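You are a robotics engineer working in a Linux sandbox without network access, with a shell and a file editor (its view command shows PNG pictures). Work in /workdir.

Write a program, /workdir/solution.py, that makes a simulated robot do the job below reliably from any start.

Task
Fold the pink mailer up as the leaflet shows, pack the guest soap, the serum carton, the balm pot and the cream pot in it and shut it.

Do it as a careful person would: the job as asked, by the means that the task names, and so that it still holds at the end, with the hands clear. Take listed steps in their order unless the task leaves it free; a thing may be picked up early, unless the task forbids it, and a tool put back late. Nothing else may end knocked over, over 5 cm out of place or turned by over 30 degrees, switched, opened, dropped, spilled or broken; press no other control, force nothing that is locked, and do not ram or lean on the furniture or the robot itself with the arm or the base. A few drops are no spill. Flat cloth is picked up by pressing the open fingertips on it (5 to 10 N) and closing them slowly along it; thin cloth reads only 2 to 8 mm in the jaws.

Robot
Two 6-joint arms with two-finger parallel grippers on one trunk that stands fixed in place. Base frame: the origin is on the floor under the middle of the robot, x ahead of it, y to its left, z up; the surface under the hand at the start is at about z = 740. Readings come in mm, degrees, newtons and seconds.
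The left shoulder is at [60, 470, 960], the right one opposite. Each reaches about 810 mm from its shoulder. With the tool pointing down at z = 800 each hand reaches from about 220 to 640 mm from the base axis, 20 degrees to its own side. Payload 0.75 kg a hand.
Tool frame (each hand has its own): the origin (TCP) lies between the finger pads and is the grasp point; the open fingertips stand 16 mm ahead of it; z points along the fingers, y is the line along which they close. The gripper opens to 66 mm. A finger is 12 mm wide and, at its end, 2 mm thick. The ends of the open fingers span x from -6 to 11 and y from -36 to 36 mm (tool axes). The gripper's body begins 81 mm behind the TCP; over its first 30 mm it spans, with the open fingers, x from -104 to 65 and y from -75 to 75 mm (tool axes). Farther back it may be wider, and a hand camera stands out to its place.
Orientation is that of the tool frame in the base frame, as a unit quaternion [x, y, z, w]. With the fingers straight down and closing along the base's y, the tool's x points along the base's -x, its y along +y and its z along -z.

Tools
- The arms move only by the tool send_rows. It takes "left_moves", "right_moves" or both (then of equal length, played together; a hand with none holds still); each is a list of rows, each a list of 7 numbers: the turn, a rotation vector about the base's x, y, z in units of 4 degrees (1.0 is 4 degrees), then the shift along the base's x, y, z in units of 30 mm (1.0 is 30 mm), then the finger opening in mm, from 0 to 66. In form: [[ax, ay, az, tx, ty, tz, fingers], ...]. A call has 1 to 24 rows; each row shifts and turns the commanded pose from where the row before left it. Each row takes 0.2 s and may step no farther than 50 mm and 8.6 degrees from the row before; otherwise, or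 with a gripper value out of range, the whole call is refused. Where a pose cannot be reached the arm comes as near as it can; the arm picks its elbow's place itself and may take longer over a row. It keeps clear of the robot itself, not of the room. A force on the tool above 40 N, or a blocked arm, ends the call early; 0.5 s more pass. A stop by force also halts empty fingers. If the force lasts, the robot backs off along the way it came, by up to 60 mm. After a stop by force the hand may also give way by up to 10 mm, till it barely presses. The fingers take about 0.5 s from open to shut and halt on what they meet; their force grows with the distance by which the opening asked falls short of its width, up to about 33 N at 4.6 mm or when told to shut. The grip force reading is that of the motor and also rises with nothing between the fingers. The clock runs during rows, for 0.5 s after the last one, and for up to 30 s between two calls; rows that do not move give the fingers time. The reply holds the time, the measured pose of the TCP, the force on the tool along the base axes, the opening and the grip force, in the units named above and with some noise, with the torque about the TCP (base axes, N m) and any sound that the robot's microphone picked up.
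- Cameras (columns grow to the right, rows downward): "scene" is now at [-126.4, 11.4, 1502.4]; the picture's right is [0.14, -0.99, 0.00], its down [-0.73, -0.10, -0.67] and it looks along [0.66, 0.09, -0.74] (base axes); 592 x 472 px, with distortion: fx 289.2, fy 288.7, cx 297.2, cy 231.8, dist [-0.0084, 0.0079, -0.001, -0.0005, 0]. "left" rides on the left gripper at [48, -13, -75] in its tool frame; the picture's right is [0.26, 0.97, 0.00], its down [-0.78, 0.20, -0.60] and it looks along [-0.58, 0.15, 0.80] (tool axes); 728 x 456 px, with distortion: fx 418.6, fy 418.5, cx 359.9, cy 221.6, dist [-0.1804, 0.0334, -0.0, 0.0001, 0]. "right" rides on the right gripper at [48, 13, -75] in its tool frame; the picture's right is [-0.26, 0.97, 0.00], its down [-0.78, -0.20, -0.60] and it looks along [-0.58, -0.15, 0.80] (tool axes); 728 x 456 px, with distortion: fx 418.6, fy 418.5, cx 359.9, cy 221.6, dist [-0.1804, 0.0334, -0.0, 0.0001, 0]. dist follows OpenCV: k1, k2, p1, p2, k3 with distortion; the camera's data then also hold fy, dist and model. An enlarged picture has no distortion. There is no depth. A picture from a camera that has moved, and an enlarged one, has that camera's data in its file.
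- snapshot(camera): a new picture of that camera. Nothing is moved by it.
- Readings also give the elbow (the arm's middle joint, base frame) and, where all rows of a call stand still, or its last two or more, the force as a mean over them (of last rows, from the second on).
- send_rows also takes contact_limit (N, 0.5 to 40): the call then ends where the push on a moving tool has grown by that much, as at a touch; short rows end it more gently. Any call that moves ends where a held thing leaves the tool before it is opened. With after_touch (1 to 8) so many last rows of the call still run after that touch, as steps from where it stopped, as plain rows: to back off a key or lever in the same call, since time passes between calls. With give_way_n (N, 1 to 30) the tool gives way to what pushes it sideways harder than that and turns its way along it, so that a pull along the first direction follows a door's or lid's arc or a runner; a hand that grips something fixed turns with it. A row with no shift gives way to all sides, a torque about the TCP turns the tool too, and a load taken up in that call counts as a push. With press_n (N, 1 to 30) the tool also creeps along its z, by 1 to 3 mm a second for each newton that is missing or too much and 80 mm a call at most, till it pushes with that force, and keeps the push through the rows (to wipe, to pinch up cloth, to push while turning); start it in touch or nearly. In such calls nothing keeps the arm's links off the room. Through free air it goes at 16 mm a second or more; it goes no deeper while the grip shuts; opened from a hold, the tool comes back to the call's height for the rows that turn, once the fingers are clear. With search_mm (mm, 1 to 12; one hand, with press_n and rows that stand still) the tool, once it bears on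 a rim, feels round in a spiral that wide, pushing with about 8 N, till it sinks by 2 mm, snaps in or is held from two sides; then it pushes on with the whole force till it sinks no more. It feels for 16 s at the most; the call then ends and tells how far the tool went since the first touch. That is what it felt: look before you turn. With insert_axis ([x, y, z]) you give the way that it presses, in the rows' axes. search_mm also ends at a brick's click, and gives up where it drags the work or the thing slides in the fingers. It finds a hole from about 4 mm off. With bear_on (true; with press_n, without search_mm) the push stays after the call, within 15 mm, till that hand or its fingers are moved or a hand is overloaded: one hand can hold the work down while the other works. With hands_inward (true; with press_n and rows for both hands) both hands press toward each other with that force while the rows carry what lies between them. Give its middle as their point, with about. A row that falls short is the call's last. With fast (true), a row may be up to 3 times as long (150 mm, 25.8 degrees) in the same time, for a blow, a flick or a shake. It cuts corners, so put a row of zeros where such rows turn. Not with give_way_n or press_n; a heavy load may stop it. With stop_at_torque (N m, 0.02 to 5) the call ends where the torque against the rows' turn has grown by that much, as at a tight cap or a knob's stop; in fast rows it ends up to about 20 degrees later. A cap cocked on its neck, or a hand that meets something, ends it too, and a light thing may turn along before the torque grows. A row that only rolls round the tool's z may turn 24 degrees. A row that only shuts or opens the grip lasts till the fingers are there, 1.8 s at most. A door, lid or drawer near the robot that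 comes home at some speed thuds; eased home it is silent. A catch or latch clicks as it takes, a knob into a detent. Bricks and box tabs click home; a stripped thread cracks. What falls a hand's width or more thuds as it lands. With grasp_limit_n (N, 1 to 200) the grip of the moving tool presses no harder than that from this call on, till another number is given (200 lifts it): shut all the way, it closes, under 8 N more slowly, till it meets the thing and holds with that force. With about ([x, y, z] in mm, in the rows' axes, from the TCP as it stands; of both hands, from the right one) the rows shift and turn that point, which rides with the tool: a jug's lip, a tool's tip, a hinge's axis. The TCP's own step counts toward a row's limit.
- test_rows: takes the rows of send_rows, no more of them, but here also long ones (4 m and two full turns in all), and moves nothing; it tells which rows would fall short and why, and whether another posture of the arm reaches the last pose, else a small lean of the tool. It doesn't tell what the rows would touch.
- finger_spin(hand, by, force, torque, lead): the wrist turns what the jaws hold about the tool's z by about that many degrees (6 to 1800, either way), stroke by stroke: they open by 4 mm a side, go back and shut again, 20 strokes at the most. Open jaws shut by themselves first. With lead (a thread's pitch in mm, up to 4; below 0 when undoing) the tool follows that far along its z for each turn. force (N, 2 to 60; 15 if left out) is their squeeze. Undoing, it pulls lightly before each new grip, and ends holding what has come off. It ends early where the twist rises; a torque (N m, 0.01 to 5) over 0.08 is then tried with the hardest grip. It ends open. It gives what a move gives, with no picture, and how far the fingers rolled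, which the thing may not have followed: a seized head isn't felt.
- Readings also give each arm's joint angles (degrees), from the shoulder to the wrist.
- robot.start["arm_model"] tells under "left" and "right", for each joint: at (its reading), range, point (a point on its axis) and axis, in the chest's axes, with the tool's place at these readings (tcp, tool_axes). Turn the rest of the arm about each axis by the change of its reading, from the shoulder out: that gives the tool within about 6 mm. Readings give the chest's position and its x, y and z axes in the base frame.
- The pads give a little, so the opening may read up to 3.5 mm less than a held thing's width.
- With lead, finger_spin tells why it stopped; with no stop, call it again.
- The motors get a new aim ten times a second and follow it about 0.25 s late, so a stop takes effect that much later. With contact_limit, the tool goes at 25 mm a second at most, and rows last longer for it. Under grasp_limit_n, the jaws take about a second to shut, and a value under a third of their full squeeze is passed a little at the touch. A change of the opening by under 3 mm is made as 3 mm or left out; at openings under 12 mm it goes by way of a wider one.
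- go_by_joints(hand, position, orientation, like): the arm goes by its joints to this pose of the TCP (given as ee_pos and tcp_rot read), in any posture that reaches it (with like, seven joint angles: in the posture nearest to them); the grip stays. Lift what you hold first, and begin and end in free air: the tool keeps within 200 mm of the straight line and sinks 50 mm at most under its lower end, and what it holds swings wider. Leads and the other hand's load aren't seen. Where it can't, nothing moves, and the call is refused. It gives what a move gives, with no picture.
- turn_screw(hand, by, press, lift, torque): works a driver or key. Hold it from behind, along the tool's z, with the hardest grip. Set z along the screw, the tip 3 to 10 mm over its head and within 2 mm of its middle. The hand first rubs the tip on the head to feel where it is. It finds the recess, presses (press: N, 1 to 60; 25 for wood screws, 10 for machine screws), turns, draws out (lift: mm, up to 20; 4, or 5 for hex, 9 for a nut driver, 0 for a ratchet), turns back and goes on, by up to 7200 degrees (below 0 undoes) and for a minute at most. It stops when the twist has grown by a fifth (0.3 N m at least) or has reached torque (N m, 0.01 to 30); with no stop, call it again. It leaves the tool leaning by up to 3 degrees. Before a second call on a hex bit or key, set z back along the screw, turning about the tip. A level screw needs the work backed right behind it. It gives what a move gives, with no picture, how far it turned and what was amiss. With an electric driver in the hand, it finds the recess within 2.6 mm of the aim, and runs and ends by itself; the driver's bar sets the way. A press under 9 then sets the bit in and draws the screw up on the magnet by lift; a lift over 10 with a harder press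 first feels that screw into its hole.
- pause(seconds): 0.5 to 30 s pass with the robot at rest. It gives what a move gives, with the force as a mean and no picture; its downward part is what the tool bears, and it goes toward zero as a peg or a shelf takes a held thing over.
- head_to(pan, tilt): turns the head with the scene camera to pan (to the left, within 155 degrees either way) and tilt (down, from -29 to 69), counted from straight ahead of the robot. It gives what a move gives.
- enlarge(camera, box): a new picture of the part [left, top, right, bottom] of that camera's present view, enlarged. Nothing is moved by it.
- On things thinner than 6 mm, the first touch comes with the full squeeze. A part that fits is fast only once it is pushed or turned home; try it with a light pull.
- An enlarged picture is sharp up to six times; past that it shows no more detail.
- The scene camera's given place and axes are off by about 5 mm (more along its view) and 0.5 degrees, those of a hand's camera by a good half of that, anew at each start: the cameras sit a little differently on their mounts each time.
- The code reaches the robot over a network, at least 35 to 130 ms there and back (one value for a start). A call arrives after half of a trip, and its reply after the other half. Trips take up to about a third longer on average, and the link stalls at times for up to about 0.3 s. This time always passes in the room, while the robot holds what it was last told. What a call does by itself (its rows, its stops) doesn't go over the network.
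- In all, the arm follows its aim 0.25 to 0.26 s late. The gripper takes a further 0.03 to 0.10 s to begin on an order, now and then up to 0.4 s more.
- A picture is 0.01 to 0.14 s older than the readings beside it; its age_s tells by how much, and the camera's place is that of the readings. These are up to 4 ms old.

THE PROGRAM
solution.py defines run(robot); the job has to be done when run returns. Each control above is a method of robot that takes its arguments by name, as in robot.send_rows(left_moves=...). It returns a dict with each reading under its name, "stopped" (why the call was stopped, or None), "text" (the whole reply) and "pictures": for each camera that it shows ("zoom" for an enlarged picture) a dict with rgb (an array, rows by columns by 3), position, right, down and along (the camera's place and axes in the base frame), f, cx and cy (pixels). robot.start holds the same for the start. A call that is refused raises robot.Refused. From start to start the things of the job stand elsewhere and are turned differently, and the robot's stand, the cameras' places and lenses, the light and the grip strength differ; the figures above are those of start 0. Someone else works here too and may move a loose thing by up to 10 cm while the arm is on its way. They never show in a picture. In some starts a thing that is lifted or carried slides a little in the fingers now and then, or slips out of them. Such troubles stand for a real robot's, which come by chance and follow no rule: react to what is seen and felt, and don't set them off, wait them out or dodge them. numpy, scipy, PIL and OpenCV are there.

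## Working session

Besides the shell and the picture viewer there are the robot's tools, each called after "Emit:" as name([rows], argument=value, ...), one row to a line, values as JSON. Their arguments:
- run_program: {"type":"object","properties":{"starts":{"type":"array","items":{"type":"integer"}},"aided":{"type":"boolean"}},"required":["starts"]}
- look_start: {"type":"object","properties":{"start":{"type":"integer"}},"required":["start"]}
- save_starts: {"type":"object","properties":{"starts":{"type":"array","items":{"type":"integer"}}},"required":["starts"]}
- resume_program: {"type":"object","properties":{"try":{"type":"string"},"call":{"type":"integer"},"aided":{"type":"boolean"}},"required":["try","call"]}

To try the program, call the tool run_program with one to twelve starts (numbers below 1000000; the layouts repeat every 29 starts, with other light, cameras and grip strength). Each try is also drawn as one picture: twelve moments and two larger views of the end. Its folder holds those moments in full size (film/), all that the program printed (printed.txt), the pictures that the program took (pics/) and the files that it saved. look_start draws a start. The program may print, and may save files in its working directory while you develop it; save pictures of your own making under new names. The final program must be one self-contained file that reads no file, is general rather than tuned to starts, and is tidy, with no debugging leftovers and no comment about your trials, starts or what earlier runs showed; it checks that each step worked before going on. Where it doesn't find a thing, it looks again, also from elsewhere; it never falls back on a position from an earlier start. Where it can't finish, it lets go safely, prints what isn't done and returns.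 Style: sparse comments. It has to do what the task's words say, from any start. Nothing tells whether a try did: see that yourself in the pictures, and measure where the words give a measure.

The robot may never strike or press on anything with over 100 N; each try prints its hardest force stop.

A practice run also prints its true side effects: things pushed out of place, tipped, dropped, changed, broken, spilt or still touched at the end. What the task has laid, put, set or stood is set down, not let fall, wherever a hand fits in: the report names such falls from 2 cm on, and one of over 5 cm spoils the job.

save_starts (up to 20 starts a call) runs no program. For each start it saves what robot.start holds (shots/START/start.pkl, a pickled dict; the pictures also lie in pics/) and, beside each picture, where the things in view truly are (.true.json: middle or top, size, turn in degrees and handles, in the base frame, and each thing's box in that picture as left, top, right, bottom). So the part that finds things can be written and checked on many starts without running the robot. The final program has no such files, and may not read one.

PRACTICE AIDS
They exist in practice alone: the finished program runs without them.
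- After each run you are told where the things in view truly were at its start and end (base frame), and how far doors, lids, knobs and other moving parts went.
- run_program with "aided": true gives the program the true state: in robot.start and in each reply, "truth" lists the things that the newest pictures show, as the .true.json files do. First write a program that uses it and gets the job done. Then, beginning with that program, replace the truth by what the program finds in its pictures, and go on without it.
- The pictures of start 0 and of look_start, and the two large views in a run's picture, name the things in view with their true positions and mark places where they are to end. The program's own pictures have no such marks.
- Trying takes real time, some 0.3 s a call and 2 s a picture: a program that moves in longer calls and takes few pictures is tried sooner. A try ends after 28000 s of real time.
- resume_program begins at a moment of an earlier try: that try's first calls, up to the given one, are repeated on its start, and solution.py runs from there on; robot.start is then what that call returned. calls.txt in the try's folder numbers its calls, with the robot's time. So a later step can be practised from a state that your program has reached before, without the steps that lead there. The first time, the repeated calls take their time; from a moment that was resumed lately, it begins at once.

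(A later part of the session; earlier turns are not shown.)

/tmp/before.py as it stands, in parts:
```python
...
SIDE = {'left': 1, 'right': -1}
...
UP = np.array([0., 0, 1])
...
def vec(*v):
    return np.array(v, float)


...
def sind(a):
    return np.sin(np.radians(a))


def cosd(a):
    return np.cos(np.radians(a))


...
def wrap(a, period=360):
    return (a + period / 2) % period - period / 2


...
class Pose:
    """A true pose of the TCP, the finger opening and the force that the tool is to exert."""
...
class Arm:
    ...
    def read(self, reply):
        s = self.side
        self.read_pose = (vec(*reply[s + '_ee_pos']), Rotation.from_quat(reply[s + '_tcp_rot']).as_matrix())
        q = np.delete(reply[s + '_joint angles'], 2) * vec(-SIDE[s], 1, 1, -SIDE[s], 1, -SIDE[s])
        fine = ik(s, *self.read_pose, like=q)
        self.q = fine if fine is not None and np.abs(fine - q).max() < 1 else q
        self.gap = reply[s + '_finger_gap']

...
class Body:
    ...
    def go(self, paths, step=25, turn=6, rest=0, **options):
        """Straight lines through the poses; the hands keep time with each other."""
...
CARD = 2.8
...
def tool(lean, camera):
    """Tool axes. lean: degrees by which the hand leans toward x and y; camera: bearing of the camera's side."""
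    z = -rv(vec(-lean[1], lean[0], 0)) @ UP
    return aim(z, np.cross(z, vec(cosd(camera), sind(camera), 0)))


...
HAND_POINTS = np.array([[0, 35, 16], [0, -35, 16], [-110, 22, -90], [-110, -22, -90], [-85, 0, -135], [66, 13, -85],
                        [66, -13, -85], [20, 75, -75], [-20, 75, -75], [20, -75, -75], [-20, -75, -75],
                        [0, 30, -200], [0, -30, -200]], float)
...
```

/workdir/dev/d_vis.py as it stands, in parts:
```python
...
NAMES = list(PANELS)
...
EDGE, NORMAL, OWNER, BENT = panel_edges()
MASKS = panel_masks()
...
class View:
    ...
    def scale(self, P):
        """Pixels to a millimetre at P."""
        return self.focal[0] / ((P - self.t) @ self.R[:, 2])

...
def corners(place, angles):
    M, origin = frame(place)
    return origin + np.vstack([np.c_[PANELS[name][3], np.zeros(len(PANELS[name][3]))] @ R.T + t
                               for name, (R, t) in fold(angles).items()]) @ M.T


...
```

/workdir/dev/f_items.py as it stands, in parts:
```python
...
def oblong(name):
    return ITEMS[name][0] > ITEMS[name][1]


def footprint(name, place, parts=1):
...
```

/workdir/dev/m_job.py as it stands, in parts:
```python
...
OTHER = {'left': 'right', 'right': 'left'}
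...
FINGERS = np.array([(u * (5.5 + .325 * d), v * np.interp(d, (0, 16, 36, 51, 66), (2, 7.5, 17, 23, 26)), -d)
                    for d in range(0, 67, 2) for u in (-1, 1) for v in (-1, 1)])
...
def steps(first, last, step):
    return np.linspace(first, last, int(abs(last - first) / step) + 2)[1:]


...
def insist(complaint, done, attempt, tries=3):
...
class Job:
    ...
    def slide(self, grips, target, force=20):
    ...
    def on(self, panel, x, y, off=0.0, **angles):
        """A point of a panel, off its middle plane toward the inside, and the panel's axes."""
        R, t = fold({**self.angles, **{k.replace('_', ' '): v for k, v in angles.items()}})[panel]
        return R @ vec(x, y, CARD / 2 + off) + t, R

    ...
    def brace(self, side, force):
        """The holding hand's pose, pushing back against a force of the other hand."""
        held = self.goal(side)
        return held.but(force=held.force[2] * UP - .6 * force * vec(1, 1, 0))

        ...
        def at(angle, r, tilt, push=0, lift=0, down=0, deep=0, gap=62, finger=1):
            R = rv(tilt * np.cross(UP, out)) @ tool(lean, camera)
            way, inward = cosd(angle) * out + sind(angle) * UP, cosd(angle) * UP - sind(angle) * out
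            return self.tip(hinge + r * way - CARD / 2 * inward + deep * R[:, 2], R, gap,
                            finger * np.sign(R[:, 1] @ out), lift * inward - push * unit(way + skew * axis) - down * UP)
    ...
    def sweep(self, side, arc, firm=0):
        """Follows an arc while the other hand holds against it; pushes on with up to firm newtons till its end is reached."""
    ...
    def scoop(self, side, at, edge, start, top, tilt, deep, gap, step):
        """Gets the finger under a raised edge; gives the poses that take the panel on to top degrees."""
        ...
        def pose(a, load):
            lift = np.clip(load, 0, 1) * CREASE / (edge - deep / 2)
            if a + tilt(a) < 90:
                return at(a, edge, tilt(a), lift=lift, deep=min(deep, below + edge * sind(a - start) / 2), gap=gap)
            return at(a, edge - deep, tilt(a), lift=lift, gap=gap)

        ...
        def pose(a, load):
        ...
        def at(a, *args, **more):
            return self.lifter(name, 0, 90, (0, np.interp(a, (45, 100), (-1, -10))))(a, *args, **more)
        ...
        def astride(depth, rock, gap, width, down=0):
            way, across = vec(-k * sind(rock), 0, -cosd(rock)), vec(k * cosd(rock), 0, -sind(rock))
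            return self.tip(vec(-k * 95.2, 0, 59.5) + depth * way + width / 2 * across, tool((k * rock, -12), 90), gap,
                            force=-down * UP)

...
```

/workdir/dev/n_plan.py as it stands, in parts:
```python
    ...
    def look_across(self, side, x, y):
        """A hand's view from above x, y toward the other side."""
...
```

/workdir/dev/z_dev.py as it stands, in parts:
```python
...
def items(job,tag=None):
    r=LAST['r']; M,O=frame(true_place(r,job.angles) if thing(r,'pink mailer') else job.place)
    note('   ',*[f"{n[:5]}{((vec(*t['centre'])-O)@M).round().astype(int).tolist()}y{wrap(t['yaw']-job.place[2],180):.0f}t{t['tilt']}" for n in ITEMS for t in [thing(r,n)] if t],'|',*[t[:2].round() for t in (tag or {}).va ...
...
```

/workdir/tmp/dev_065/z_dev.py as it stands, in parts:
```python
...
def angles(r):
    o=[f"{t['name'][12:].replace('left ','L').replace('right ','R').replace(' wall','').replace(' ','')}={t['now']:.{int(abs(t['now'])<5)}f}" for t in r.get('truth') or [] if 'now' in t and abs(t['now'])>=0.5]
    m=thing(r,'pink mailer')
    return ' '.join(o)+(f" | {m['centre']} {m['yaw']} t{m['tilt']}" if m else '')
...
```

```bash
cd /workdir/dev; cat > fixl.py <<'E'
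import re
def fix(f,start,n,new):
    L=open(f).read().split('\n'); I=[i for i,l in enumerate(L) if l.strip().startswith(start)]
    assert len(I)==1,(f,start,I)
    i=I[0]; pad=L[i][:len(L[i])-len(L[i].lstrip())]
    L[i:i+n]=[pad+l for l in new.split('\n')]; open(f,'w').write('\n'.join(L))
d,m,n='d_vis.py','m_job.py','n_plan.py'
fix(d,'card, mat = p[',2,'''card = p[(p > .02) & (b > g - 3) & (r > .85 * b) & (r > 120)]
mat = p[(b - r > .25 * b) & (g > r) & (b > g) & (b > 100)]''')
fix(d,'return (np.clip((2 * p - high',2,'''level = np.clip((2 * p - high - low) / (high - low), -1, 1.3 * lit)
return (level * np.clip(2 - yellow / .02, 0, 1)).astype(np.float32)''')
fix(d,'half = np.clip(((high - low',2,'''part = ((high - low + 2 * margin * self.scale(points.mean(0))) / self.size).max()
half = np.clip(part, 1 / 6, 1) * self.size / 2''')
fix(d,'"""The edge points that should show',1,'"""The edge points in view: their flat places, panels, pixels, normals and which show the cut face."""')
fix(d,'hit = MASKS[',2,'''panel = np.arange(len(NAMES))[:, None]
hit = MASKS[panel, cell[..., 1], cell[..., 0]] & (panel != OWNER)''')
fix(d,'"""For each edge point',1,'"""For each edge point: how far off the picture has the edge, and whether it shows or lacks it."""')
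fix(d,'step = (soft[',1,'''before_mat = (outer < -.55) & ((inner > .3) | cut[:, None] & (inner > -.3))
step = (soft[:, w // 2:-2 * w + w // 2] - soft[:, w + w // 2:-w + w // 2]) * before_mat''')
fix(d,'trials[:, i] = np.linspace(-50',2,'''low, high = self.x[i] + vec(-60, 60) if name in ('back', 'lid') else (-50, 150)
trials[:, i] = np.linspace(low, high, 100)''')
fix('f_items.py',"'balm pot': (40",1,"""'balm pot': (40, 40, 18, 8, (1, .88, .26), (37, 75)),
'cream pot': (38, 38, 22, 9, (.81, .59, 1), (252, 289))}""")
fix(m,"'left, packed': (",2,"""'left, packed': ('right', 90, 3, tool((42, -7), -45), 61),
'right, packed': ('left', -89, -15, tool((-22, -14), 135), 61)}""")
fix(m,'view = self.look_across(side, 340',2,'''if side:
    view = self.look_across(side, 340, 220 * SIDE[side] - 80)
else:
    view = self.eye.view(corners(self.place, self.angles), 330)''')
fix(m,"return self.slide({'left': (-128",2,"""return self.slide({'left': (-128, -5, tool((-10, -16), 135)),
                   'right': (125, -5, tool((-8, -8), 62))}, target)""")
fix(m,'"""A maker of poses',1,'"""Makes poses for a finger on the outside of a wall, by angle and distance from its crease."""')
fix(m,'"""Follows an arc while',1,'"""Follows an arc against the holding hand, and pushes on to its end with up to firm newtons."""')
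fix(m,"self.sweep('left', self.scoop('left', at, 57.8",2,"""arc = self.scoop('left', at, 57.8, min(45, self.angles['front']), top, lambda a: 25, 18, 32, 8)
self.sweep('left', arc, firm=24)""")
fix(m,"self.sweep('right', [at(a, 48, 22,",2,"""self.sweep('right', [at(a, 48, 22, lift=np.interp(a, (138, 160), (6, 14)), gap=0)
                     for a in steps(130, top, 5)], firm=26)""")
fix(m,"return Pose(origin + M @ vec(-SIDE[side] * max(235",2,"""x = -SIDE[side] * max(235 if y > -30 else 200, abs(x))
return Pose(origin + M @ vec(x, np.clip(y, -50, 90), max(z, 90)), pose.R, pose.gap)""")
fix(m,"p = vec(93, 59.5) + 6.8",2,"""crease = vec(93, 59.5) + 6.8 * vec(-sind(top), cosd(top))
p = crease + r * vec(-sind(a), cosd(a)) + 2 * vec(cosd(a), sind(a))""")
fix(m,"body.go({side: [astride(51, 0, 31, 31, 3)",3,"""body.go({side: [astride(51, 0, 31, 31, 3), astride(51, 0, 31, 10, 2)],
         OTHER[side]: self.brace(OTHER[side], 0 * UP)}, step=4, rest=1)""")
fix(m,"(T, A), (P, B) = self.on(",2,"""T, A = self.on('tuck', 0, 258, -CARD / 2, lid=lid, tuck=116)
P, B = self.on('lid', 0, 200, -CARD / 2, lid=lid)""")
fix(m,"others = np.vstack([footprint(n, p, 4)",2,"""rims = [footprint(n, p, 4) for n, p in {**places, **stowed}.items() if n != name]
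others = np.vstack(rims + [(0, 0)]) - P[:2]""")
fix(m,"B = pose.p + np.vstack([HAND_POINTS[2:],",2,"""fingers = FINGERS + np.sign(FINGERS) * (0, pose.gap / 2, 0) + 16.5 * UP
B = pose.p + np.vstack([HAND_POINTS[2:], fingers]) @ R.T""")
fix(m,"places[name], shift, turn = seen",2,"""places[name] = seen
shift, turn = (seen - place)[:3] * (1, 1, 0), wrap(seen[2] - place[2], 180) * oblong(name)""")
fix(n,"insist('the %s wall does not stand' % wall",2,"""insist('the %s wall does not stand' % wall,
       lambda: wall in self.creased and self.angles[wall] > 60, attempt, 2)""")
fix(n,"insist('the %s side does not lift'",2,"""insist('the %s side does not lift' % side,
       lambda: self.on(inner, -SIDE[side] * 214.4, 0)[0][2] > 8, flick, 8)""")
E
python3 fixl.py; python3 fin.py; python3 - <<'E'
import ast,difflib
a,b=(ast.unparse(ast.parse(open(f).read())).split('\n') for f in('/tmp/before.py','/workdir/solution.py'))
for l in difflib.unified_diff(a,b,n=0,lineterm=''):
    if l[0] in '+-' and '"""' not in l: print(l[0],l[1:].strip()[:170])
E
```

```text
undefined set()
unused {'__init__', 'run', '_'}
self undefined set()
1893 lines; long: []
- --
+ ++
- card, mat = (p[(p > 0.02) & (b > g - 3) & (r > 0.85 * b) & (r > 120)], p[(b - r > 0.25 * b) & (g > r) & (b > g) & (b > 100)])
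+ card = p[(p > 0.02) & (b > g - 3) & (r > 0.85 * b) & (r > 120)]
+ mat = p[(b - r > 0.25 * b) & (g > r) & (b > g) & (b > 100)]
- return (np.clip((2 * p - high - low) / (high - low), -1, 1.3 * lit) * np.clip(2 - yellow / 0.02, 0, 1)).astype(np.float32)
+ level = np.clip((2 * p - high - low) / (high - low), -1, 1.3 * lit)
+ return (level * np.clip(2 - yellow / 0.02, 0, 1)).astype(np.float32)
- half = np.clip(((high - low + 2 * margin * self.scale(points.mean(0))) / self.size).max(), 1 / 6, 1) * self.size / 2
+ part = ((high - low + 2 * margin * self.scale(points.mean(0))) / self.size).max()
+ half = np.clip(part, 1 / 6, 1) * self.size / 2
- hit = MASKS[np.arange(len(NAMES))[:, None], cell[..., 1], cell[..., 0]] & (np.arange(len(NAMES))[:, None] != OWNER)
+ panel = np.arange(len(NAMES))[:, None]
+ hit = MASKS[panel, cell[..., 1], cell[..., 0]] & (panel != OWNER)
- step = (soft[:, w // 2:-2 * w + w // 2] - soft[:, w + w // 2:-w + w // 2]) * (outer < -0.55) * ((inner > 0.3) | cut[:, None] & (inner > -0.3))
+ before_mat = (outer < -0.55) & ((inner > 0.3) | cut[:, None] & (inner > -0.3))
+ step = (soft[:, w // 2:-2 * w + w // 2] - soft[:, w + w // 2:-w + w // 2]) * before_mat
- trials[:, i] = np.linspace(-50, 150, 100) if name not in ('back', 'lid') else self.x[i] + np.linspace(-60, 60, 100)
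+ low, high = self.x[i] + vec(-60, 60) if name in ('back', 'lid') else (-50, 150)
+ trials[:, i] = np.linspace(low, high, 100)
- view = self.look_across(side, 340, 220 * SIDE[side] - 80) if side else self.eye.view(corners(self.place, self.angles), 330)
+ if side:
+ view = self.look_across(side, 340, 220 * SIDE[side] - 80)
+ else:
+ view = self.eye.view(corners(self.place, self.angles), 330)
- self.sweep('left', self.scoop('left', at, 57.8, min(45, self.angles['front']), top, lambda a: 25, 18, 32, 8), 24)
+ arc = self.scoop('left', at, 57.8, min(45, self.angles['front']), top, lambda a: 25, 18, 32, 8)
+ self.sweep('left', arc, firm=24)
- self.sweep('right', [at(a, 48, 22, lift=np.interp(a, (138, 160), (6, 14)), gap=0) for a in steps(130, top, 5)], 26)
+ self.sweep('right', [at(a, 48, 22, lift=np.interp(a, (138, 160), (6, 14)), gap=0) for a in steps(130, top, 5)], firm=26)
- return Pose(origin + M @ vec(-SIDE[side] * max(235 if y > -30 else 200, abs(x)), np.clip(y, -50, 90), max(z, 90)), pose.R, pose.gap)
+ x = -SIDE[side] * max(235 if y > -30 else 200, abs(x))
+ return Pose(origin + M @ vec(x, np.clip(y, -50, 90), max(z, 90)), pose.R, pose.gap)
- p = vec(93, 59.5) + 6.8 * vec(-sind(top), cosd(top)) + r * vec(-sind(a), cosd(a)) + 2 * vec(cosd(a), sind(a))
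+ crease = vec(93, 59.5) + 6.8 * vec(-sind(top), cosd(top))
+ p = crease + r * vec(-sind(a), cosd(a)) + 2 * vec(cosd(a), sind(a))
- (T, A), (P, B) = (self.on('tuck', 0, 258, -CARD / 2, lid=lid, tuck=116), self.on('lid', 0, 200, -CARD / 2, lid=lid))
+ T, A = self.on('tuck', 0, 258, -CARD / 2, lid=lid, tuck=116)
+ P, B = self.on('lid', 0, 200, -CARD / 2, lid=lid)
- others = np.vstack([footprint(n, p, 4) for n, p in {**places, **stowed}.items() if n != name] + [(0, 0)]) - P[:2]
+ rims = [footprint(n, p, 4) for n, p in {**places, **stowed}.items() if n != name]
+ others = np.vstack(rims + [(0, 0)]) - P[:2]
- B = pose.p + np.vstack([HAND_POINTS[2:], FINGERS + np.sign(FINGERS) * (0, pose.gap / 2, 0) + 16.5 * UP]) @ R.T
+ fingers = FINGERS + np.sign(FINGERS) * (0, pose.gap / 2, 0) + 16.5 * UP
+ B = pose.p + np.vstack([HAND_POINTS[2:], fingers]) @ R.T
- places[name], shift, turn = (seen, (seen - place)[:3] * (1, 1, 0), wrap(seen[2] - place[2], 180) * oblong(name))
+ places[name] = seen
+ shift, turn = ((seen - place)[:3] * (1, 1, 0), wrap(seen[2] - place[2], 180) * oblong(name))
```

```bash
cd /workdir; wc -l solution.py; python3 -c "import ast;ast.parse(open('solution.py').read())"; head -40 solution.py; ls
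```

```text
1892 solution.py
"""Folds the mailer, packs the four samples in it and shuts it.

A model of the blank is matched to the pictures after each step. One hand holds the mailer while the other folds;
each crease is taken well past its angle, since the card springs back.
"""
import re
from collections import Counter
from contextlib import suppress
from itertools import product

import numpy as np
import cv2
from scipy.optimize import least_squares
from scipy.spatial.transform import Rotation

TABLE = 740.0
SIDE = {'left': 1, 'right': -1}
DOWN = np.array([[-1., 0, 0], [0, 1, 0], [0, 0, -1]])
UP = np.array([0., 0, 1])


class Failed(Exception):
    """A step cannot be done."""


class Stopped(Failed):
    """A move or a look went wrong; the step may be begun anew."""


def vec(*v):
    return np.array(v, float)


def unit(v):
    return np.asarray(v, float) / np.linalg.norm(v)


def sind(a):
    return np.sin(np.radians(a))

__pycache__
dev
dev_bak_072
dev_bak_082
dev_bak_096
dev_bak_105
pics
runs
shots
solution.py
start0
tmp
```

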